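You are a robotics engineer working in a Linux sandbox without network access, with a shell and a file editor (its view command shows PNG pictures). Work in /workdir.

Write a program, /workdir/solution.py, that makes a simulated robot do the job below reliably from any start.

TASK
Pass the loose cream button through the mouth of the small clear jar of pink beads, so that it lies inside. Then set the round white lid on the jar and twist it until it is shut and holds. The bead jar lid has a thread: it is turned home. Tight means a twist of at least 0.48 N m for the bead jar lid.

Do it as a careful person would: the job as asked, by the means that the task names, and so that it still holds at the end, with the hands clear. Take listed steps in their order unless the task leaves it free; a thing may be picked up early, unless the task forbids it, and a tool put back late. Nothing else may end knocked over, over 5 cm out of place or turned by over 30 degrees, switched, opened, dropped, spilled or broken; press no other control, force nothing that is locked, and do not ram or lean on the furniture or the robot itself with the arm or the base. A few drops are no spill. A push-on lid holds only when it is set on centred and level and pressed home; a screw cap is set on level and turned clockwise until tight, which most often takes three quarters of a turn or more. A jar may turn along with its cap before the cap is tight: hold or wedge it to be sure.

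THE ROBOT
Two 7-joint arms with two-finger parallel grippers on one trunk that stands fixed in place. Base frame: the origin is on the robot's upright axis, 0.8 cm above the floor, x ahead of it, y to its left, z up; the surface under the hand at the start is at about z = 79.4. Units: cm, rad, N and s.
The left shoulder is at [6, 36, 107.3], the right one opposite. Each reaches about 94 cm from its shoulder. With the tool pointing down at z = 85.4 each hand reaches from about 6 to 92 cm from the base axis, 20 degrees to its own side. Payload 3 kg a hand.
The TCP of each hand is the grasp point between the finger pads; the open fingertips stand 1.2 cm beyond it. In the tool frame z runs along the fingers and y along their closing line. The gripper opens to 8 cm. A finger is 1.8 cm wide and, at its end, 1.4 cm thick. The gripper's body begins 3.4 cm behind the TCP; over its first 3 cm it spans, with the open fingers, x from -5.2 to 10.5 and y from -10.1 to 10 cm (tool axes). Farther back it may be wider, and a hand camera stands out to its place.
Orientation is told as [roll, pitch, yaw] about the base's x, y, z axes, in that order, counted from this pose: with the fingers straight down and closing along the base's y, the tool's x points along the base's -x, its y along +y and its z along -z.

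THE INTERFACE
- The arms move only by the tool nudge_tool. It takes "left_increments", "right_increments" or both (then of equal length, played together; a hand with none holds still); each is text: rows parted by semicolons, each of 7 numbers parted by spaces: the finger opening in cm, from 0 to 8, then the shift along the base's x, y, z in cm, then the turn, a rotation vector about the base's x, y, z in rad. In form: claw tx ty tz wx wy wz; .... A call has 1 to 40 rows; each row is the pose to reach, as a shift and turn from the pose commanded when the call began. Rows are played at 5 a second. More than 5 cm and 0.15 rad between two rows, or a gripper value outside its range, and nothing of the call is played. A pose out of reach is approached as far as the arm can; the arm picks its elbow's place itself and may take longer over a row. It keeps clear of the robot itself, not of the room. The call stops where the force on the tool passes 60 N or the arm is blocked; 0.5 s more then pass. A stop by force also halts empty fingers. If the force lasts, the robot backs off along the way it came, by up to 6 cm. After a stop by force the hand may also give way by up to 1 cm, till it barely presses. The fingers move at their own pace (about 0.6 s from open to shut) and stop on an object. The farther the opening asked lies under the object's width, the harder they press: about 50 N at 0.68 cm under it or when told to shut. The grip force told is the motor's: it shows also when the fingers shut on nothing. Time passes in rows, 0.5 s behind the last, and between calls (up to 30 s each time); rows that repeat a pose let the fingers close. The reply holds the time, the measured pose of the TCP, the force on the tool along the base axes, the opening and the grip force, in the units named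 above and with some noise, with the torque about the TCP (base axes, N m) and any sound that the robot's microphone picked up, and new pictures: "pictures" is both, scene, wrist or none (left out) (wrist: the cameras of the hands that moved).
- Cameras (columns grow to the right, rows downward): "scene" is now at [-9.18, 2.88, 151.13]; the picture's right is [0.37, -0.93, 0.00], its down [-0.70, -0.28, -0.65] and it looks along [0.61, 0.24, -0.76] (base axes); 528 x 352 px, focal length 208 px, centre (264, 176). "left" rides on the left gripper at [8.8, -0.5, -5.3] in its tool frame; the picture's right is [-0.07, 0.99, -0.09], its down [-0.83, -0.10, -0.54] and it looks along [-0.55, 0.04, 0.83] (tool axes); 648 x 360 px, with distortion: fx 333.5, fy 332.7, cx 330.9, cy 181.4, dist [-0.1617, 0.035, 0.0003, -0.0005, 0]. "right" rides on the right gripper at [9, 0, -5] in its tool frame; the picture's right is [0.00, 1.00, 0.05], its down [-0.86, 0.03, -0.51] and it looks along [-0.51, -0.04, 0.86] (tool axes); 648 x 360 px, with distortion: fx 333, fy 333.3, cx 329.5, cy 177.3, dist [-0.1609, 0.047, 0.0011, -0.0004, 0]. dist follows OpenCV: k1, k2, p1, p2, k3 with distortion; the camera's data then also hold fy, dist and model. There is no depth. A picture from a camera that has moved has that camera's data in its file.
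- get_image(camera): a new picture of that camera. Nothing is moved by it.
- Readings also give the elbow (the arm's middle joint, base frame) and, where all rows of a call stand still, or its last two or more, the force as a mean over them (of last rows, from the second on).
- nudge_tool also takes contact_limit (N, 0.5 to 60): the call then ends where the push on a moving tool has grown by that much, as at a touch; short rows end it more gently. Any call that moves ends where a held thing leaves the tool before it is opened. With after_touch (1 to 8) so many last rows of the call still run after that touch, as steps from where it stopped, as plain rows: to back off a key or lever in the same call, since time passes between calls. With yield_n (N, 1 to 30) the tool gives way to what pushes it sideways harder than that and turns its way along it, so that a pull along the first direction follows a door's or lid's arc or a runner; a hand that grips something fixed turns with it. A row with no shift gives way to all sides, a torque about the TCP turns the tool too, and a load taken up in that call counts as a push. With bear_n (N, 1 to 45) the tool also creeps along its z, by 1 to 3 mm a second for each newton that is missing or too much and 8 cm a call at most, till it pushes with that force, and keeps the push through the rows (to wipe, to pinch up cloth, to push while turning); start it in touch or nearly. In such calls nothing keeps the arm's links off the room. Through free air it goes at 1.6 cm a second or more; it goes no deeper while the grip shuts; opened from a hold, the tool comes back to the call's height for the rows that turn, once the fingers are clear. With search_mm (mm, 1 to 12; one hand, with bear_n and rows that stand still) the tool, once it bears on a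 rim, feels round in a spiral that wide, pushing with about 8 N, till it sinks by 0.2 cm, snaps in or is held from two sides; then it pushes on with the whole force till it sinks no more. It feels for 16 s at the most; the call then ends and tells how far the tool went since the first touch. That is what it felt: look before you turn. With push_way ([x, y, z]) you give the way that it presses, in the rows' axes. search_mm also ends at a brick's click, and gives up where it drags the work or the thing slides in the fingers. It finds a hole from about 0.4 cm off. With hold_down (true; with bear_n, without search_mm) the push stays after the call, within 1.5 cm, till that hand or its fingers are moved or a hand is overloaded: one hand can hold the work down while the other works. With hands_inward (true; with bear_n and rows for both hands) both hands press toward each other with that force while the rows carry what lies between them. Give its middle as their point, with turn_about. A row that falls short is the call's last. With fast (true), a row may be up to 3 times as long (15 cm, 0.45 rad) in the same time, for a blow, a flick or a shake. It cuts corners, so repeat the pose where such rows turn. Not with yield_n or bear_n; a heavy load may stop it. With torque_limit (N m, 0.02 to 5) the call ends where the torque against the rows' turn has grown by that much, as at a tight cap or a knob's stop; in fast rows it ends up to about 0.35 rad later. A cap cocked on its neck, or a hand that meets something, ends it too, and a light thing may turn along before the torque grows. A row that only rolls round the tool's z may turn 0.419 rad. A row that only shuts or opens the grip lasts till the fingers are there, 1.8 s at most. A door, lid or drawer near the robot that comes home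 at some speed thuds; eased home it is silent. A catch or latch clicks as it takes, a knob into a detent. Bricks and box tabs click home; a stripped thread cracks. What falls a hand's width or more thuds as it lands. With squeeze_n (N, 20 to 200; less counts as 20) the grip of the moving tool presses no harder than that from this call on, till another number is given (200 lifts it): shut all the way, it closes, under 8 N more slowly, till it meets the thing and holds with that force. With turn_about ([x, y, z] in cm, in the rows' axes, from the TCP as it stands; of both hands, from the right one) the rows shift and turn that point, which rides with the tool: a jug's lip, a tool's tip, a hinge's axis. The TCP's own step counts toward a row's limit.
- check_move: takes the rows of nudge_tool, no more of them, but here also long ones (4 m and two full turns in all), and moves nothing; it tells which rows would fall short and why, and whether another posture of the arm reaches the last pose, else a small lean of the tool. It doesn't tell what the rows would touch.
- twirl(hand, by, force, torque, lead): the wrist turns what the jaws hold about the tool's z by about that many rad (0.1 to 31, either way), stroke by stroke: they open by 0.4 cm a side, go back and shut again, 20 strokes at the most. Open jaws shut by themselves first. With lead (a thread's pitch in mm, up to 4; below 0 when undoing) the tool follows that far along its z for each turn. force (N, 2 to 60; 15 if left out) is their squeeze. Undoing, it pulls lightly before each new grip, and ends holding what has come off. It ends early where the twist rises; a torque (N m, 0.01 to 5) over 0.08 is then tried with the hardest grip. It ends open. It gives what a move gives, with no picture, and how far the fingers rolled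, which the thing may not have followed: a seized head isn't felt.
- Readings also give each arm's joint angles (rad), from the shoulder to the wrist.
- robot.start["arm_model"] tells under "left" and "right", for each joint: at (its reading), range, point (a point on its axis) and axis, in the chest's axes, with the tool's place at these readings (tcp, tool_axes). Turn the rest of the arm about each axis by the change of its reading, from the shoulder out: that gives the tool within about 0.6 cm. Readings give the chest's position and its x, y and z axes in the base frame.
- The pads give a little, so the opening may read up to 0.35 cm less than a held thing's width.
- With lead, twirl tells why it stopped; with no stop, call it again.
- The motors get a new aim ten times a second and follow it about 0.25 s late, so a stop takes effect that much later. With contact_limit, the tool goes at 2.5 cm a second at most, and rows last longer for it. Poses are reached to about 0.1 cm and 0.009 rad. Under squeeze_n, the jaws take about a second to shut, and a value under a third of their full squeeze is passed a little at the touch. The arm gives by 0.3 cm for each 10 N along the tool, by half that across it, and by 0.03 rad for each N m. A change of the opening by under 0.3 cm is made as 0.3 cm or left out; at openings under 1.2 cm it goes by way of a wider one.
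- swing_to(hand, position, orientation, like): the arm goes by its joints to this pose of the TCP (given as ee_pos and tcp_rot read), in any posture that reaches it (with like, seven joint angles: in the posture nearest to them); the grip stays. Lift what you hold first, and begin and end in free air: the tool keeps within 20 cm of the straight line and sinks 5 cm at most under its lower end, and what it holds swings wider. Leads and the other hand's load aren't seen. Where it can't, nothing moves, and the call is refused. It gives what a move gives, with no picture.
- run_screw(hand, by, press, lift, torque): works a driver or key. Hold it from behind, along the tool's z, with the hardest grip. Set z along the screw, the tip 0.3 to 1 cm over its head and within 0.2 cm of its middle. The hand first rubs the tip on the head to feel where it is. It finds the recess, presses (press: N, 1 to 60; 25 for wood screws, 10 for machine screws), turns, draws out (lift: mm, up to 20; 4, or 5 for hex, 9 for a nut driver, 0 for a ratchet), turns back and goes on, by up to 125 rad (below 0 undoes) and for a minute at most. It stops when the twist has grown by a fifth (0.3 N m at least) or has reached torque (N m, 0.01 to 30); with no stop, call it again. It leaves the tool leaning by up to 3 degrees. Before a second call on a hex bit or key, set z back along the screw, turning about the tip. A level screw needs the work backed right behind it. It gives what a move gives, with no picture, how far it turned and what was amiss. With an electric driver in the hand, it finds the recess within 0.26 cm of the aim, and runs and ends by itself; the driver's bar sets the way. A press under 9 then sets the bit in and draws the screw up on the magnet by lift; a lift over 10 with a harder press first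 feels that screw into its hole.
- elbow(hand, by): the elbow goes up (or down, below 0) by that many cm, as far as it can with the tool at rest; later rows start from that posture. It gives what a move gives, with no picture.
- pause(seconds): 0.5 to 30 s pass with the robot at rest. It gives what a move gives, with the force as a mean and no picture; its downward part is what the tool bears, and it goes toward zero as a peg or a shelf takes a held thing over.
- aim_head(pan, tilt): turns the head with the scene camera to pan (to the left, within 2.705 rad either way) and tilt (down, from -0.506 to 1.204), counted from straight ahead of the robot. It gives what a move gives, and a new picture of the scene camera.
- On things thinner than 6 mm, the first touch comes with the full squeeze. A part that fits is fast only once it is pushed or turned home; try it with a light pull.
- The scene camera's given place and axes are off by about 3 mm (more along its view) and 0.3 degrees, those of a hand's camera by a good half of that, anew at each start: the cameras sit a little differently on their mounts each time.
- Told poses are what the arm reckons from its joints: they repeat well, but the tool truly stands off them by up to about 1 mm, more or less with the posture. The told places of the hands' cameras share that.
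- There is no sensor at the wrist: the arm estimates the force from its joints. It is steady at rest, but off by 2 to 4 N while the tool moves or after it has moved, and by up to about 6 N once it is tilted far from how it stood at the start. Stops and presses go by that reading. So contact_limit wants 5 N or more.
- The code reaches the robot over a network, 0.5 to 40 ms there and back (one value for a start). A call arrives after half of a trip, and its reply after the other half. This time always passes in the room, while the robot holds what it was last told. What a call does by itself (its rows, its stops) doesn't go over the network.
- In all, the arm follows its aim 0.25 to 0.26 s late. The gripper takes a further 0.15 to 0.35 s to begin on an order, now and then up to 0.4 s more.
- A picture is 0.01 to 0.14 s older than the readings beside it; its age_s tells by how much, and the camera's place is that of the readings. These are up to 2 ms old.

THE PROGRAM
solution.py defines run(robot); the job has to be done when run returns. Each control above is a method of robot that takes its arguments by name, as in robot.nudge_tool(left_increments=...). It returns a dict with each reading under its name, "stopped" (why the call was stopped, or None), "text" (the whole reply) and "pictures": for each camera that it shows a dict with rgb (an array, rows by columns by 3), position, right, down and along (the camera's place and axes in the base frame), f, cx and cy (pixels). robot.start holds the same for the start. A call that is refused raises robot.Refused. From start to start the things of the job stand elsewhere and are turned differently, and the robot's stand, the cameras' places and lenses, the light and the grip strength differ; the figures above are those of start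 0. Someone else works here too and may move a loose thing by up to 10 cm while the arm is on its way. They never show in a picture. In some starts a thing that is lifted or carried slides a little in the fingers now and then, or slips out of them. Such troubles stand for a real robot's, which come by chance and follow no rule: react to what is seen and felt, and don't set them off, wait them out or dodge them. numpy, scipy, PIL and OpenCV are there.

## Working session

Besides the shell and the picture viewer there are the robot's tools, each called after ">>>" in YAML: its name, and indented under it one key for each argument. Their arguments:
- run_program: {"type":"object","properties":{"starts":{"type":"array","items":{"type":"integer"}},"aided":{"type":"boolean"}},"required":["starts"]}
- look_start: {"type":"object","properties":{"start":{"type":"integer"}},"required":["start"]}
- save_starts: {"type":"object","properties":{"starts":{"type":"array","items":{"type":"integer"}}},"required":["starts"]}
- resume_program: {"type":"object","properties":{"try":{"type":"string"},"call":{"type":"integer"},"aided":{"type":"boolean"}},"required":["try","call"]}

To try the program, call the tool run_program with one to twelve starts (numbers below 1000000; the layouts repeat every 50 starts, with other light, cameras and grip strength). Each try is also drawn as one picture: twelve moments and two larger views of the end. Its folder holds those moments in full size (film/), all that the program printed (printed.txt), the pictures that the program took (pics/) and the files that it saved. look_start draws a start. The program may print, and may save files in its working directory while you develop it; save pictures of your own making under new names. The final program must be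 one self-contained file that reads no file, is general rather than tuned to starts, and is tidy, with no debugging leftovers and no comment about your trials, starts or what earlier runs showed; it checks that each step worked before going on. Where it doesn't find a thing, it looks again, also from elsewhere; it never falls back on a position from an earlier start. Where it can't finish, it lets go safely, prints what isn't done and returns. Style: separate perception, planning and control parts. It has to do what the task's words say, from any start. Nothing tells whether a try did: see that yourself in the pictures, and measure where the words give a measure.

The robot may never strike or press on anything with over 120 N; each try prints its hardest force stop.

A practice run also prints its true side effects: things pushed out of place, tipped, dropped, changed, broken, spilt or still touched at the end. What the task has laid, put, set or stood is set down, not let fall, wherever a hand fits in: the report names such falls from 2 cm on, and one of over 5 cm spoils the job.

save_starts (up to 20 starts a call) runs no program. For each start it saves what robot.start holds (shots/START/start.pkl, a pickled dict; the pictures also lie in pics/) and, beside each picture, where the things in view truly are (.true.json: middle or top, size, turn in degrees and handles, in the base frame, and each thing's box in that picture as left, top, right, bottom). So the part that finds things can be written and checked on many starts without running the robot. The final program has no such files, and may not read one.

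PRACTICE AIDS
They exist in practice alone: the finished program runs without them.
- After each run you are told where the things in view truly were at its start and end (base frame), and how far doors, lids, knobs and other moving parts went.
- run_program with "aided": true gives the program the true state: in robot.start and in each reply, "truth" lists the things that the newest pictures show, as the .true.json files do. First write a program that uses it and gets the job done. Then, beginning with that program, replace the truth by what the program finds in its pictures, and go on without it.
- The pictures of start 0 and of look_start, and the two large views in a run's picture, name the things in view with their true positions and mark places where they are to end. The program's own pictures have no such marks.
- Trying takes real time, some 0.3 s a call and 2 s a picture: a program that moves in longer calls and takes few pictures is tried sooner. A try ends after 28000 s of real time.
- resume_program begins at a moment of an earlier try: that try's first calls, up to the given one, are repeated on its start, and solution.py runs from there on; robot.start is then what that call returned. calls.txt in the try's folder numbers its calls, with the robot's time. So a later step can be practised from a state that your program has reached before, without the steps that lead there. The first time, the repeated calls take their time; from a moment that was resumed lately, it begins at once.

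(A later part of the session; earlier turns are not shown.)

>>> run_program:
  starts: [402,406,410,414,418,423,427,429,431,435,446,447]

```text
start 402: the program ran to its end; ended at 324 s after 232 calls; force stops 0; side effects: none; picture: runs/068_start402/film.png
truly, at the start (base frame, cm): button middle [65.8, 27.3, 82.2], turned 150.0 degrees; bead jar top [66.7, 5.7, 82.4], turned -29.0 degrees; bead jar middle [66.7, 5.7, 85.5], turned -29.0 degrees; tumbler middle [53.6, 21.9, 86.6], turned -18.0 degrees; bead jar lid middle [59.8, -15.4, 82.6], turned -113.0 degrees; garden stamp case middle [79.5, 51.9, 82.6], turned -84.0 degrees
truly, at the end (base frame, cm): button middle [67.3, 5.4, 85.4], turned -136.0 degrees; bead jar top [66.8, 5.5, 82.4], turned -33.0 degrees; bead jar middle [66.8, 5.5, 85.5], turned -33.0 degrees
truly, parts that move: red ink pad lid turns from 0 (shut) to 118 (open) degrees: -0 at the start, -0 to -0 on the way, -0 at the end; stamp positioner lid turns from 0 (shut) to 174 (open) degrees: -0 at the start, -0 to -0 on the way, -0 at the end; tea stamp case lid turns from 0 (shut) to 90 (open) degrees: -0 at the start, -0 to -0 on the way, -0 at the end; tea stamp case sleeve turns from 0 (shut) to 5 (open) degrees: -0 at the start, -0 to -0 on the way, -0 at the end; month stamp case spine turns from 0 (shut) to 90 (open) degrees: -0 at the start, -0 to -0 on the way, -0 at the end; month stamp case lid turns from 0 (shut) to 90 (open) degrees: -0 at the start, -0 to -0 on the way, -0 at the end; garden stamp case spine turns from 0 (shut) to 90 (open) degrees: 90 at the start, 90 to 90 on the way, 90 at the end; garden stamp case sleeve turns from 0 (shut) to 5 (open) degrees: -0 at the start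, -0 to -0 on the way, -0 at the end
The lid is tightened with 0.76 N m.
The job is done.

start 406: the program ran to its end; ended at 323 s after 223 calls; force stops 0; side effects: none; picture: runs/068_start406/film.png
truly, at the start (base frame, cm): button middle [50.6, -6.0, 79.9], turned 55.0 degrees; bead jar top [51.5, -0.1, 80.1], turned 58.0 degrees; bead jar middle [51.5, -0.1, 83.1], turned 58.0 degrees; tumbler middle [62.4, -24.9, 84.7], turned 102.0 degrees; bead jar lid middle [53.6, -15.9, 80.3], turned -90.0 degrees; round greeting stamp middle [80.9, -43.1, 80.4], turned 91.0 degrees; stamp positioner lid middle [80.5, -44.7, 80.9], turned to -0.0 degrees (shut 0.0, open 174.0); stamp positioner middle [81.4, -44.7, 80.3], turned -89.0 degrees
truly, at the end (base frame, cm): bead jar top [51.5, 0.0, 80.1], turned 61.0 degrees; bead jar middle [51.5, 0.0, 83.1], turned 61.0 degrees
truly, parts that move: stamp positioner lid turns from 0 (shut) to 174 (open) degrees: -0 at the start, -0 to -0 on the way, -0 at the end; red ink pad lid turns from 0 (shut) to 118 (open) degrees: -0 at the start, -0 to -0 on the way, -0 at the end; tea stamp case lid turns from 0 (shut) to 90 (open) degrees: -0 at the start, -0 to -0 on the way, -0 at the end; tea stamp case sleeve turns from 0 (shut) to 5 (open) degrees: -0 at the start, -0 to -0 on the way, -0 at the end; month stamp case spine turns from 0 (shut) to 90 (open) degrees: -0 at the start, -0 to -0 on the way, -0 at the end; tea stamp case spine turns from 0 (shut) to 90 (open) degrees: -0 at the start, -0 to -0 on the way, -0 at the end
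The lid is tightened with 0.89 N m.
The job is done.

start 410: the program ran to its end; ended at 382 s after 303 calls; force stops 0; side effects: none; picture: runs/068_start410/film.png
truly, at the start (base frame, cm): bead jar top [38.4, -4.0, 79.6], turned 68.0 degrees; bead jar middle [38.4, -4.0, 82.7], turned 68.0 degrees; bead jar lid middle [57.1, -15.1, 79.8], turned -119.0 degrees; tumbler middle [55.3, 37.0, 83.8], turned -65.0 degrees; round greeting stamp middle [73.5, -40.4, 80.0], turned 91.0 degrees; stamp positioner lid middle [73.1, -42.0, 80.4], turned to -0.0 degrees (shut 0.0, open 174.0); stamp positioner middle [73.9, -41.9, 79.8], turned -89.0 degrees; month stamp case spine middle [87.7, -4.8, 80.6], turned to -0.0 degrees (shut 0.0, open 90.0); grid paper pad middle [79.4, 4.7, 79.6], turned -89.0 degrees; tea stamp case sleeve middle [87.4, 19.8, 81.3], turned to -0.0 degrees (shut 0.0, open 5.0); tea stamp case lid middle [87.4, 19.3, 81.1], turned to -0.0 degrees (shut 0.0, open 90.0); tea stamp case spine middle [87.3, 26.8, 80.6], turned to -0.0 degrees (shut 0.0, open 90.0); garden stamp case middle [74.2, 45.9, 79.8], turned -88.0 degrees; sailboat stamp middle [86.6, 2.2, 80.9], turned 50.0 degrees; tea stamp case middle [87.4, 19.7, 80.2], turned -89.0 degrees; apple stamp middle [91.1, -1.6, 80.9], turned 50.0 degrees
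truly, at the end (base frame, cm): button middle [38.0, -3.4, 82.6], turned 32.0 degrees; bead jar top [38.5, -3.3, 79.6], turned 65.0 degrees; bead jar middle [38.5, -3.3, 82.7], turned 65.0 degrees; tumbler middle [55.3, 37.0, 83.8], turned -65.0 degrees
truly, parts that move: stamp positioner lid turns from 0 (shut) to 174 (open) degrees: -0 at the start, -0 to -0 on the way, -0 at the end; month stamp case spine turns from 0 (shut) to 90 (open) degrees: -0 at the start, -0 to -0 on the way, -0 at the end; tea stamp case sleeve turns from 0 (shut) to 5 (open) degrees: -0 at the start, -0 to -0 on the way, -0 at the end; tea stamp case lid turns from 0 (shut) to 90 (open) degrees: -0 at the start, -0 to -0 on the way, -0 at the end; tea stamp case spine turns from 0 (shut) to 90 (open) degrees: -0 at the start, -0 to -0 on the way, -0 at the end; red ink pad lid turns from 0 (shut) to 118 (open) degrees: -0 at the start, -0 to -0 on the way, -0 at the end; blue ink pad lid turns from 0 (shut) to 118 (open) degrees: -0 at the start, -0 to -0 on the way, -0 at the end; garden stamp case spine turns from 0 (shut) to 90 (open) degrees: 90 at the start, 90 to 90 on the way, 90 at the end
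The lid is tightened with 0.94 N m.
The job is done.

start 414: the program ran to its end; ended at 366 s after 263 calls; force stops 0; side effects: none; picture: runs/068_start414/film.png
truly, at the start (base frame, cm): button middle [56.6, -11.1, 73.6], turned -78.0 degrees; bead jar top [60.9, 17.9, 73.8], turned 46.0 degrees; bead jar middle [60.9, 17.9, 76.5], turned 46.0 degrees; bead jar lid middle [61.8, -20.1, 74.0], turned -98.0 degrees; garden stamp case middle [76.9, 40.7, 73.9], turned -84.0 degrees; tea stamp case spine middle [89.9, 24.1, 74.7], turned to -0.0 degrees (shut 0.0, open 90.0); tea stamp case sleeve middle [90.4, 17.7, 75.3], turned to -0.0 degrees (shut 0.0, open 5.0); tea stamp case lid middle [90.4, 17.2, 75.1], turned to -0.0 degrees (shut 0.0, open 90.0); tea stamp case middle [90.4, 17.6, 74.3], turned -86.0 degrees; stamp positioner lid middle [80.8, -39.3, 74.5], turned to -0.0 degrees (shut 0.0, open 174.0); round greeting stamp middle [81.1, -37.8, 74.1], turned 94.0 degrees; garden stamp case spine middle [76.2, 47.9, 73.7], turned to 90.0 degrees (shut 0.0, open 90.0); grid paper pad middle [83.9, 3.5, 73.8], turned -86.0 degrees; stamp positioner middle [81.6, -39.2, 73.9], turned -86.0 degrees; garden stamp case sleeve middle [75.5, 55.1, 73.6], turned to -0.0 degrees (shut 0.0, open 5.0); gift tag stamp middle [93.4, 4.7, 74.4], turned -127.0 degrees
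truly, at the end (base frame, cm): bead jar top [61.1, 17.9, 73.8], turned 41.0 degrees; bead jar middle [61.1, 17.9, 76.5], turned 41.0 degrees
truly, parts that move: tea stamp case spine turns from 0 (shut) to 90 (open) degrees: -0 at the start, -0 to -0 on the way, -0 at the end; tea stamp case sleeve turns from 0 (shut) to 5 (open) degrees: -0 at the start, -0 to -0 on the way, -0 at the end; tea stamp case lid turns from 0 (shut) to 90 (open) degrees: -0 at the start, -0 to -0 on the way, -0 at the end; stamp positioner lid turns from 0 (shut) to 174 (open) degrees: -0 at the start, -0 to -0 on the way, -0 at the end; garden stamp case spine turns from 0 (shut) to 90 (open) degrees: 90 at the start, 90 to 90 on the way, 90 at the end; garden stamp case sleeve turns from 0 (shut) to 5 (open) degrees: -0 at the start, -0 to -0 on the way, -0 at the end; garden stamp case lid turns from 0 (shut) to 90 (open) degrees: 90 at the start, 90 to 90 on the way, 90 at the end; month stamp case spine turns from 0 (shut) to 90 (open) degrees: -0 at the start, -0 to -0 on the way, -0 at the end
Setback in putting the button into the jar: the button does not show where the hand expects it
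The lid is tightened with 0.96 N m.
The job is done.

start 418: the program ran to its end; ended at 403 s after 315 calls; force stops 0; side effects: none; picture: runs/068_start418/film.png
truly, at the start (base frame, cm): button middle [54.5, 32.2, 71.8], turned 86.0 degrees; bead jar top [48.5, 16.5, 72.0], turned -168.0 degrees; bead jar middle [48.5, 16.5, 74.7], turned -168.0 degrees; bead jar lid middle [58.3, -14.7, 72.2], turned -49.0 degrees; tumbler middle [50.7, 47.2, 76.2], turned 28.0 degrees; round greeting stamp middle [78.6, -36.6, 72.3], turned 90.0 degrees; stamp positioner lid middle [78.2, -38.0, 72.7], turned to -0.0 degrees (shut 0.0, open 174.0); stamp positioner middle [79.0, -38.0, 72.1], turned -90.0 degrees; month stamp case spine middle [91.9, -4.7, 72.9], turned to -0.0 degrees (shut 0.0, open 90.0); grid paper pad middle [84.6, 4.1, 72.0], turned -90.0 degrees; garden stamp case middle [80.5, 41.4, 72.1], turned -89.0 degrees; craft mat middle [93.1, 2.1, 71.7], turned -90.0 degrees; season stamp sheet middle [96.1, 0.1, 73.3], turned 49.0 degrees; month stamp case middle [96.2, 0.2, 73.2], turned 49.0 degrees; month stamp sheet middle [96.0, 0.0, 72.5], turned -131.0 degrees; cardstock liner middle [96.0, 0.0, 72.3], turned -131.0 degrees
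truly, at the end (base frame, cm): button middle [47.9, 17.5, 74.6], turned 170.0 degrees; bead jar top [48.3, 16.9, 72.0], turned 175.0 degrees; bead jar middle [48.3, 16.9, 74.7], turned 175.0 degrees
truly, parts that move: stamp positioner lid turns from 0 (shut) to 174 (open) degrees: -0 at the start, -0 to -0 on the way, -0 at the end; month stamp case spine turns from 0 (shut) to 90 (open) degrees: -0 at the start, -0 to -0 on the way, -0 at the end; month stamp case lid turns from 0 (shut) to 90 (open) degrees: -0 at the start, -0 to -0 on the way, -0 at the end; red ink pad lid turns from 0 (shut) to 118 (open) degrees: -0 at the start, -0 to -0 on the way, -0 at the end; garden stamp case spine turns from 0 (shut) to 90 (open) degrees: 90 at the start, 90 to 90 on the way, 90 at the end; tea stamp case spine turns from 0 (shut) to 90 (open) degrees: -0 at the start, -0 to -0 on the way, -0 at the end; tea stamp case sleeve turns from 0 (shut) to 5 (open) degrees: -0 at the start, -0 to -0 on the way, -0 at the end; tea stamp case lid turns from 0 (shut) to 90 (open) degrees: -0 at the start, -0 to -0 on the way, -0 at the end
The lid is tightened with 0.83 N m.
The job is done.

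start 423: the program ran to its end; ended at 1036 s after 715 calls; force stops 0; side effects: none; picture: runs/068_start423/film.png
truly, at the start (base frame, cm): button middle [64.6, 12.4, 70.1], turned -82.0 degrees; bead jar top [58.2, -1.3, 70.3], turned -175.0 degrees; bead jar middle [58.2, -1.3, 72.9], turned -175.0 degrees; bead jar lid middle [60.3, -15.0, 70.4], turned -93.0 degrees; garden stamp case middle [76.4, 41.4, 70.4], turned -82.0 degrees; garden stamp case spine middle [75.5, 48.4, 70.2], turned to 90.0 degrees (shut 0.0, open 90.0); stamp positioner lid middle [82.7, -35.7, 70.9], turned to -0.0 degrees (shut 0.0, open 174.0); round greeting stamp middle [82.9, -34.3, 70.6], turned 96.0 degrees; tea stamp case spine middle [89.5, 25.8, 71.1], turned to -0.0 degrees (shut 0.0, open 90.0); stamp positioner middle [83.5, -35.7, 70.4], turned -84.0 degrees; tea stamp case sleeve middle [90.2, 19.6, 71.8], turned to -0.0 degrees (shut 0.0, open 5.0); tea stamp case lid middle [90.2, 19.2, 71.6], turned to -0.0 degrees (shut 0.0, open 90.0); tea stamp case middle [90.2, 19.6, 70.8], turned -84.0 degrees; garden stamp case sleeve middle [74.6, 55.3, 70.1], turned to -0.0 degrees (shut 0.0, open 5.0); garden stamp case lid middle [74.5, 55.8, 70.3], turned to 90.0 degrees (shut 0.0, open 90.0); red ink pad lid middle [76.2, -51.7, 71.3], turned to -0.0 degrees (shut 0.0, open 118.0)
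truly, at the end (base frame, cm): button middle [58.3, -0.8, 72.8], turned 141.0 degrees; bead jar top [58.2, -1.1, 70.3], turned 174.0 degrees; bead jar middle [58.2, -1.1, 72.9], turned 174.0 degrees
truly, parts that move: garden stamp case spine turns from 0 (shut) to 90 (open) degrees: 90 at the start, 90 to 90 on the way, 90 at the end; stamp positioner lid turns from 0 (shut) to 174 (open) degrees: -0 at the start, -0 to -0 on the way, -0 at the end; tea stamp case spine turns from 0 (shut) to 90 (open) degrees: -0 at the start, -0 to -0 on the way, -0 at the end; tea stamp case sleeve turns from 0 (shut) to 5 (open) degrees: -0 at the start, -0 to -0 on the way, -0 at the end; tea stamp case lid turns from 0 (shut) to 90 (open) degrees: -0 at the start, -0 to -0 on the way, -0 at the end; garden stamp case sleeve turns from 0 (shut) to 5 (open) degrees: -0 at the start, -0 to -0 on the way, -0 at the end; garden stamp case lid turns from 0 (shut) to 90 (open) degrees: 90 at the start, 90 to 90 on the way, 90 at the end; red ink pad lid turns from 0 (shut) to 118 (open) degrees: -0 at the start, -0 to -0 on the way, -0 at the end
Setback in putting the button into the jar: the button is nowhere to be seen
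Setback in putting the button into the jar: the button is nowhere to be seen
Setback in putting the button into the jar: the button is nowhere to be seen
Setback in putting the button into the jar: the button is nowhere to be seen
Setback in putting the button into the jar: the button is nowhere to be seen
Setback in putting the button into the jar: the button is nowhere to be seen
Setback in putting the button into the jar: the button is nowhere to be seen
Setback in putting the button into the jar: the button is nowhere to be seen
Setback in putting the button into the jar: the button is nowhere to be seen
Setback in putting the button into the jar: the button is nowhere to be seen
Setback in putting the button into the jar: the button is nowhere to be seen
Setback in putting the button into the jar: the button is nowhere to be seen
Setback in putting the button into the jar: the button is nowhere to be seen
Setback in putting the button into the jar: the button is nowhere to be seen
Setback in putting the button into the jar: the button is nowhere to be seen
Setback in putting the button into the jar: the button is nowhere to be seen
Setback in putting the button into the jar: the button is nowhere to be seen
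The lid is tightened with 0.86 N m.
The job is done.

start 427: the program ran to its end; ended at 354 s after 267 calls; force stops 0; side effects: none; picture: runs/068_start427/film.png
truly, at the start (base frame, cm): button middle [60.7, -18.9, 79.8], turned 35.0 degrees; bead jar top [53.5, -5.6, 80.0], turned -179.0 degrees; bead jar middle [53.5, -5.6, 83.1], turned -179.0 degrees; tumbler middle [60.9, 12.8, 84.6], turned 166.0 degrees; bead jar lid middle [57.8, -29.2, 80.2], turned -108.0 degrees; stamp positioner lid middle [71.9, -54.9, 80.8], turned to -0.0 degrees (shut 0.0, open 174.0); round greeting stamp middle [72.5, -53.4, 80.4], turned 84.0 degrees; stamp positioner middle [72.7, -55.0, 80.2], turned -96.0 degrees
truly, at the end (base frame, cm): button middle [54.0, -6.0, 83.0], turned -12.0 degrees; bead jar top [53.8, -5.4, 80.0], turned -177.0 degrees; bead jar middle [53.8, -5.4, 83.1], turned -177.0 degrees
truly, parts that move: stamp positioner lid turns from 0 (shut) to 174 (open) degrees: -0 at the start, -0 to -0 on the way, -0 at the end; red ink pad lid turns from 0 (shut) to 118 (open) degrees: -0 at the start, -0 to -0 on the way, -0 at the end; month stamp case spine turns from 0 (shut) to 90 (open) degrees: -0 at the start, -0 to -0 on the way, -0 at the end; tea stamp case lid turns from 0 (shut) to 90 (open) degrees: -0 at the start, -0 to -0 on the way, -0 at the end; tea stamp case sleeve turns from 0 (shut) to 5 (open) degrees: -0 at the start, -0 to -0 on the way, -0 at the end; month stamp case sleeve turns from 0 (shut) to 5 (open) degrees: 0 at the start, 0 to 0 on the way, 0 at the end; month stamp case lid turns from 0 (shut) to 90 (open) degrees: -0 at the start, -0 to -0 on the way, -0 at the end; tea stamp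 case spine turns from 0 (shut) to 90 (open) degrees: -0 at the start, -0 to -0 on the way, -0 at the end
The lid is tightened with 0.78 N m.
The job is done.

start 429: the program ran to its end; ended at 359 s after 267 calls; force stops 0; side effects: none; picture: runs/068_start429/film.png
truly, at the start (base frame, cm): button middle [63.9, 13.1, 80.5], turned -103.0 degrees; bead jar top [52.6, 11.8, 80.7], turned 96.0 degrees; bead jar middle [52.6, 11.8, 83.8], turned 96.0 degrees; tumbler middle [58.5, 27.9, 85.1], turned -31.0 degrees; bead jar lid middle [62.3, -29.6, 80.9], turned -43.0 degrees; grid paper pad middle [88.0, -8.5, 80.7], turned -95.0 degrees; December stamp middle [93.3, -10.2, 81.4], turned -136.0 degrees; sailboat stamp middle [95.1, -11.8, 82.0], turned 44.0 degrees; month stamp case spine middle [95.5, -19.0, 81.8], turned to -0.0 degrees (shut 0.0, open 90.0); garden stamp case middle [86.7, 33.9, 80.9], turned -93.0 degrees; craft mat middle [97.4, -11.5, 80.4], turned -95.0 degrees; apple stamp middle [99.2, -16.1, 82.1], turned 44.0 degrees
truly, at the end (base frame, cm): button middle [52.3, 12.3, 83.7], turned -1.0 degrees; bead jar top [52.6, 11.9, 80.7], turned 91.0 degrees; bead jar middle [52.6, 11.9, 83.8], turned 91.0 degrees
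truly, parts that move: month stamp case spine turns from 0 (shut) to 90 (open) degrees: -0 at the start, -0 to -0 on the way, -0 at the end; stamp positioner lid turns from 0 (shut) to 174 (open) degrees: -0 at the start, -0 to -0 on the way, -0 at the end; red ink pad lid turns from 0 (shut) to 118 (open) degrees: -0 at the start, -0 to -0 on the way, -0 at the end; garden stamp case spine turns from 0 (shut) to 90 (open) degrees: 90 at the start, 90 to 90 on the way, 90 at the end; tea stamp case spine turns from 0 (shut) to 90 (open) degrees: -0 at the start, -0 to -0 on the way, -0 at the end; tea stamp case sleeve turns from 0 (shut) to 5 (open) degrees: -0 at the start, -0 to -0 on the way, -0 at the end; tea stamp case lid turns from 0 (shut) to 90 (open) degrees: -0 at the start, -0 to -0 on the way, -0 at the end; garden stamp case sleeve turns from 0 (shut) to 5 (open) degrees: -0 at the start, -0 to -0 on the way, -0 at the end
Setback in putting the button into the jar: the button does not show where the hand expects it
The lid is tightened with 0.90 N m.
The job is done.

start 431: the program ran to its end; ended at 396 s after 294 calls; force stops 0; side effects: none; picture: runs/068_start431/film.png
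truly, at the start (base frame, cm): button middle [51.7, 26.4, 80.7], turned 7.0 degrees; bead jar top [48.9, 12.8, 80.9], turned -85.0 degrees; bead jar middle [48.9, 12.8, 83.9], turned -85.0 degrees; bead jar lid middle [53.5, -20.1, 81.1], turned -80.0 degrees; grid paper pad middle [81.6, -2.1, 80.9], turned -95.0 degrees; garden stamp case middle [80.5, 39.4, 81.1], turned -93.0 degrees; month stamp case spine middle [88.9, -12.4, 81.9], turned to -0.0 degrees (shut 0.0, open 90.0); garden stamp case spine middle [81.0, 47.4, 80.8], turned to 90.0 degrees (shut 0.0, open 90.0); apple stamp middle [92.6, -9.5, 82.2], turned 44.0 degrees; round greeting stamp middle [69.5, -47.9, 81.3], turned 95.0 degrees; garden stamp case sleeve middle [81.5, 55.3, 80.7], turned to -0.0 degrees (shut 0.0, open 5.0); garden stamp case lid middle [81.5, 55.8, 81.0], turned to 90.0 degrees (shut 0.0, open 90.0); craft mat middle [90.8, -5.1, 80.6], turned -95.0 degrees; stamp positioner lid middle [69.2, -49.5, 81.7], turned to -0.0 degrees (shut 0.0, open 174.0); season stamp sheet middle [93.9, -7.6, 82.3], turned 44.0 degrees; month stamp case middle [94.0, -7.5, 82.3], turned 44.0 degrees
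truly, at the end (base frame, cm): button middle [49.1, 12.9, 83.8], turned -30.0 degrees; bead jar top [49.3, 12.6, 80.9], turned -97.0 degrees; bead jar middle [49.3, 12.6, 83.9], turned -97.0 degrees
truly, parts that move: month stamp case spine turns from 0 (shut) to 90 (open) degrees: -0 at the start, -0 to -0 on the way, -0 at the end; garden stamp case spine turns from 0 (shut) to 90 (open) degrees: 90 at the start, 90 to 90 on the way, 90 at the end; garden stamp case sleeve turns from 0 (shut) to 5 (open) degrees: -0 at the start, -0 to -0 on the way, -0 at the end; garden stamp case lid turns from 0 (shut) to 90 (open) degrees: 90 at the start, 90 to 90 on the way, 90 at the end; stamp positioner lid turns from 0 (shut) to 174 (open) degrees: -0 at the start, -0 to -0 on the way, -0 at the end; red ink pad lid turns from 0 (shut) to 118 (open) degrees: -0 at the start, -0 to -0 on the way, -0 at the end; blue ink pad lid turns from 0 (shut) to 118 (open) degrees: -0 at the start, -0 to -0 on the way, -0 at the end; tea stamp case sleeve turns from 0 (shut) to 5 (open) degrees: -0 at the start, -0 to -0 on the way, -0 at the end
Setback in putting the button into the jar: stopped in row 11 (left hand): the held thing left the tool; the commanded pose is now the measured one
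The lid is tightened with 0.86 N m.
The job is done.

start 435: the program ran to its end; ended at 502 s after 415 calls; force stops 0; side effects: none; picture: runs/068_start435/film.png
truly, at the start (base frame, cm): button middle [62.4, 28.2, 69.9], turned -103.0 degrees; bead jar top [48.9, 8.4, 70.1], turned 104.0 degrees; bead jar middle [48.9, 8.4, 72.7], turned 104.0 degrees; bead jar lid middle [63.2, -4.9, 70.2], turned -66.0 degrees; tumbler middle [55.5, 44.7, 74.2], turned 113.0 degrees; garden stamp case middle [74.2, 43.7, 70.2], turned -84.0 degrees; grid paper pad middle [81.3, 7.7, 70.1], turned -85.0 degrees
truly, at the end (base frame, cm): button middle [49.9, 8.1, 72.6], turned -63.0 degrees; bead jar top [49.6, 8.4, 70.1], turned 90.0 degrees; bead jar middle [49.6, 8.4, 72.7], turned 90.0 degrees
truly, parts that move: tea stamp case lid turns from 0 (shut) to 90 (open) degrees: -0 at the start, -0 to -0 on the way, -0 at the end; tea stamp case sleeve turns from 0 (shut) to 5 (open) degrees: -0 at the start, -0 to -0 on the way, -0 at the end; tea stamp case spine turns from 0 (shut) to 90 (open) degrees: -0 at the start, -0 to -0 on the way, -0 at the end; month stamp case spine turns from 0 (shut) to 90 (open) degrees: -0 at the start, -0 to -0 on the way, -0 at the end; garden stamp case spine turns from 0 (shut) to 90 (open) degrees: 90 at the start, 90 to 90 on the way, 90 at the end; garden stamp case sleeve turns from 0 (shut) to 5 (open) degrees: -0 at the start, -0 to -0 on the way, -0 at the end; garden stamp case lid turns from 0 (shut) to 90 (open) degrees: 90 at the start, 90 to 90 on the way, 90 at the end; stamp positioner lid turns from 0 (shut) to 174 (open) degrees: -0 at the start, -0 to -0 on the way, -0 at the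 end
Setback in setting the lid on the jar: the lid does not go over the jar's neck
The lid is tightened with 0.85 N m.
The job is done.

start 446: the program ran to its end; ended at 361 s after 253 calls; force stops 0; side effects: none; picture: runs/068_start446/film.png
truly, at the start (base frame, cm): button middle [64.4, 15.6, 79.7], turned -126.0 degrees; bead jar top [64.3, -5.7, 79.9], turned -113.0 degrees; bead jar middle [64.3, -5.7, 82.9], turned -113.0 degrees; tumbler middle [58.9, 30.2, 84.7], turned -63.0 degrees; bead jar lid middle [58.3, -24.2, 80.1], turned -84.0 degrees; round greeting stamp middle [74.5, -47.7, 80.3], turned 85.0 degrees; stamp positioner lid middle [74.0, -49.2, 80.7], turned to -0.0 degrees (shut 0.0, open 174.0); stamp positioner middle [74.8, -49.3, 80.1], turned -95.0 degrees; grid paper pad middle [84.7, -3.4, 79.9], turned -95.0 degrees; tea stamp case sleeve middle [94.2, 10.8, 81.6], turned to -0.0 degrees (shut 0.0, open 5.0); tea stamp case lid middle [94.1, 10.3, 81.4], turned to -0.0 degrees (shut 0.0, open 90.0); garden stamp case middle [83.6, 38.0, 80.1], turned -93.0 degrees; tea stamp case middle [94.2, 10.7, 80.5], turned -95.0 degrees; tea stamp case spine middle [94.8, 17.8, 80.9], turned to -0.0 degrees (shut 0.0, open 90.0)
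truly, at the end (base frame, cm): button middle [65.1, -5.9, 83.0], turned -140.0 degrees; bead jar top [64.5, -5.8, 79.9], turned -117.0 degrees; bead jar middle [64.5, -5.8, 82.9], turned -117.0 degrees
truly, parts that move: stamp positioner lid turns from 0 (shut) to 174 (open) degrees: -0 at the start, -0 to -0 on the way, -0 at the end; tea stamp case sleeve turns from 0 (shut) to 5 (open) degrees: -0 at the start, -0 to -0 on the way, -0 at the end; tea stamp case lid turns from 0 (shut) to 90 (open) degrees: -0 at the start, -0 to -0 on the way, -0 at the end; tea stamp case spine turns from 0 (shut) to 90 (open) degrees: -0 at the start, -0 to -0 on the way, -0 at the end; red ink pad lid turns from 0 (shut) to 118 (open) degrees: -0 at the start, -0 to -0 on the way, -0 at the end; month stamp case spine turns from 0 (shut) to 90 (open) degrees: -0 at the start, -0 to -0 on the way, -0 at the end; garden stamp case spine turns from 0 (shut) to 90 (open) degrees: 90 at the start, 90 to 90 on the way, 90 at the end; garden stamp case sleeve turns from 0 (shut) to 5 (open) degrees: -0 at the start, -0 to -0 on the way, -0 at the end
Setback in putting the button into the jar: the button does not show where the hand expects it
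Setback in putting the button into the jar: stopped in row 1 (left hand): the held thing left the tool; the commanded pose is now the measured one
The lid is tightened with 0.81 N m.
The job is done.

start 447: the program ran to its end; ended at 351 s after 281 calls; force stops 0; side effects: none; picture: runs/068_start447/film.png
truly, at the start (base frame, cm): button middle [54.5, 21.7, 71.6], turned -102.0 degrees; bead jar top [61.6, 25.9, 71.8], turned -103.0 degrees; bead jar middle [61.6, 25.9, 74.6], turned -103.0 degrees; tumbler middle [58.8, 6.3, 76.0], turned 113.0 degrees; bead jar lid middle [56.4, -10.0, 72.0], turned -111.0 degrees; grid paper pad middle [85.4, 8.2, 71.8], turned -87.0 degrees
truly, at the end (base frame, cm): bead jar top [61.8, 25.9, 71.8], turned -110.0 degrees; bead jar middle [61.8, 25.9, 74.6], turned -110.0 degrees
truly, parts that move: garden stamp case spine turns from 0 (shut) to 90 (open) degrees: 90 at the start, 90 to 90 on the way, 90 at the end; tea stamp case spine turns from 0 (shut) to 90 (open) degrees: -0 at the start, -0 to -0 on the way, -0 at the end; tea stamp case sleeve turns from 0 (shut) to 5 (open) degrees: -0 at the start, -0 to -0 on the way, -0 at the end; tea stamp case lid turns from 0 (shut) to 90 (open) degrees: -0 at the start, -0 to -0 on the way, -0 at the end; garden stamp case sleeve turns from 0 (shut) to 5 (open) degrees: -0 at the start, -0 to -0 on the way, -0 at the end; garden stamp case lid turns from 0 (shut) to 90 (open) degrees: 90 at the start, 90 to 90 on the way, 90 at the end; month stamp case spine turns from 0 (shut) to 90 (open) degrees: -0 at the start, -0 to -0 on the way, -0 at the end; stamp positioner lid turns from 0 (shut) to 174 (open) degrees: -0 at the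 start, -0 to -0 on the way, -0 at the end
Setback in putting the button into the jar: the button does not show where the hand expects it
The lid is tightened with 0.79 N m.
The job is done.
```

```bash
cd /workdir && python dev/t14.py 068 "{402:(66.8,5.5,85.5),406:(51.5,0,83.1),410:(38.5,-3.5,82.7),414:(61.1,17.9,76.5),418:(48.3,16.9,74.7),423:(58.2,-1.1,72.9),427:(53.8,-5.4,83.1),429:(52.6,11.9,83.8),431:(49.3,12.6,83.9),435:(49.4,8.4,72.7),446:(64.5,-5.8,82.9),447:(61.8,25.9,74.6)}"; ls runs | tail -15; cat dev/t14.py; cat dev/rec.py; cat dev/t27.py
```

```text
067_start246
067_start296
067_start96
068_start402
068_start406
068_start410
068_start414
068_start418
068_start423
068_start427
068_start429
068_start431
068_start435
068_start446
068_start447
exec(open('dev/rec.py').read())
J={36:(50.5,6.4,76.1),37:(59.3,-12,81.7),38:(51.5,-11.8,75.6),39:(48.2,21.9,85.3),40:(67.3,14.8,84.4),41:(38.5,1.4,80.6),42:(39.8,11.4,85.7),43:(55.6,2.3,75.2),44:(47.5,20.1,75.4),45:(48.1,-9.7,83.7)}
rn='047'
if len(sys.argv)>1: rn,J=sys.argv[1],eval(sys.argv[2])
tiles=[]
for s,c in J.items():
    run=f'{rn}_start{s}'; c=np.array(c); vs=[(k,picview(run,k)) for k in picnames(run)]
    def crop(k,v,half):
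        px,_=v.project(c+(0,0,.6)); h=int(half*333/np.linalg.norm(v.eye-c))
        im=cv2.getRectSubPix(cv2.imread(f'runs/{run}/pics/{k}.png'),(2*h,2*h),tuple(map(float,px)))
        return label(cv2.resize((255*(im/255.)**0.7).astype(np.uint8),(240,240),interpolation=cv2.INTER_CUBIC),f'{s} {k}')
    above=[(k,v) for k,v in vs if level_distance(v.eye,c)<1.2 and v.eye[2]-c[2]<25]
    tiles.append(np.vstack([crop(*above[-3],4),crop(*vs[-1],5.5)]))
while len(tiles)%5: tiles.append(0*tiles[0])
cv2.imwrite(f'view/check_{rn}.png',np.vstack([np.hstack(tiles[i:i+5]) for i in range(0,len(tiles),5)]))
import glob,pickle,sys,time
exec(open('src/a_head.py').read()); exec('\n'.join(l for l in open('src/b_perc.py').read().split('\n') if not l.endswith('# DEV')))
sys.path.insert(0,'dev'); from mont import mont
np.set_printoptions(precision=2,suppress=True,linewidth=200,legacy='1.25')
NM={'lid':'bead jar lid','button':'button','jar':'bead jar'}
def recs(pat):
    for f in sorted(glob.glob(f'runs/{pat}/rec.pkl')):
        n=f.split('/')[1]
        if n<'011': continue
        for i,r in enumerate(pickle.load(open(f,'rb'))):
            r['args']=[Thing(**a) if isinstance(a,dict) else a for a in r['args']]
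            r['name']=n.replace('_start','s')+':%d'%i; r['thing']=r['args'][0]
            yield r
def view(r): return [View(*x) for x in r['raw']] if isinstance(r['raw'],list) else View(*r['raw'])
def show(l): return (255*np.clip((np.exp(l)-8)/255,0,1)**0.6)[...,::-1].astype(np.uint8)
def label(im,t):
    im=np.ascontiguousarray(im); cv2.putText(im,t,(3,12),0,0.4,(0,255,0),1); return im
import json
def picview(run,name,gap=4.0):
    """View from a saved picture of any run (tool pose from the camera's mount at the start)."""
    def load(n):
        p=json.load(open(f'runs/{run}/pics/{n}.json')); p['rgb']=cv2.imread(f'runs/{run}/pics/{n}.png')[...,::-1]; return p
    p,p0=load(name),load('000_'+name.split('_')[1])
    A=lambda q:np.array([q[k] for k in('right','down','along')]).T
    axes=A(p)@A(p0).T@FINGERS_DOWN
    tcp=np.array(p['position'])-axes@np.array([8.9,0,-5.2])
    return View(p,tcp,axes,gap)
def picnames(run): return sorted(f.split('/')[-1][:-4] for f in glob.glob(f'runs/{run}/pics/*.png') if '/000_' not in f)
exec(open('dev/rec.py').read())
LEAST_CONTRAST['button']=0.06
for pat,n in (('066_start296',3),('066_start196',2),('066_start297',1)):
  k=0
  for r in recs(pat):
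    if r['f']=='find_anywhere' and r['thing'].kind=='button' and r['truth']['button']['centre'][0]>67 and k<n:
        k+=1; t=r['truth']['button']['centre']; vs=view(r); m=replace(r['thing'],foot=r['thing'].foot+.55)
        B=find_blobs(vs,Grid(*WORK_AREA,0.2),m)
        for i,(s,xy,tint) in enumerate(B):
            if level_distance(xy,t)<1.5:
                near=sorted(vs,key=lambda v:level_distance(v.eye,xy))[:4]
                print(r['name'],t,'rank',i,'of',sum(b[0]>.18 for b in B),len(B),'score',round(s,2),xy,'tint',round(yellowness(tint),2),round(pinkness(tint),2),[fit_disc(v,replace(m,xy=xy)) is not None for v in near])
```

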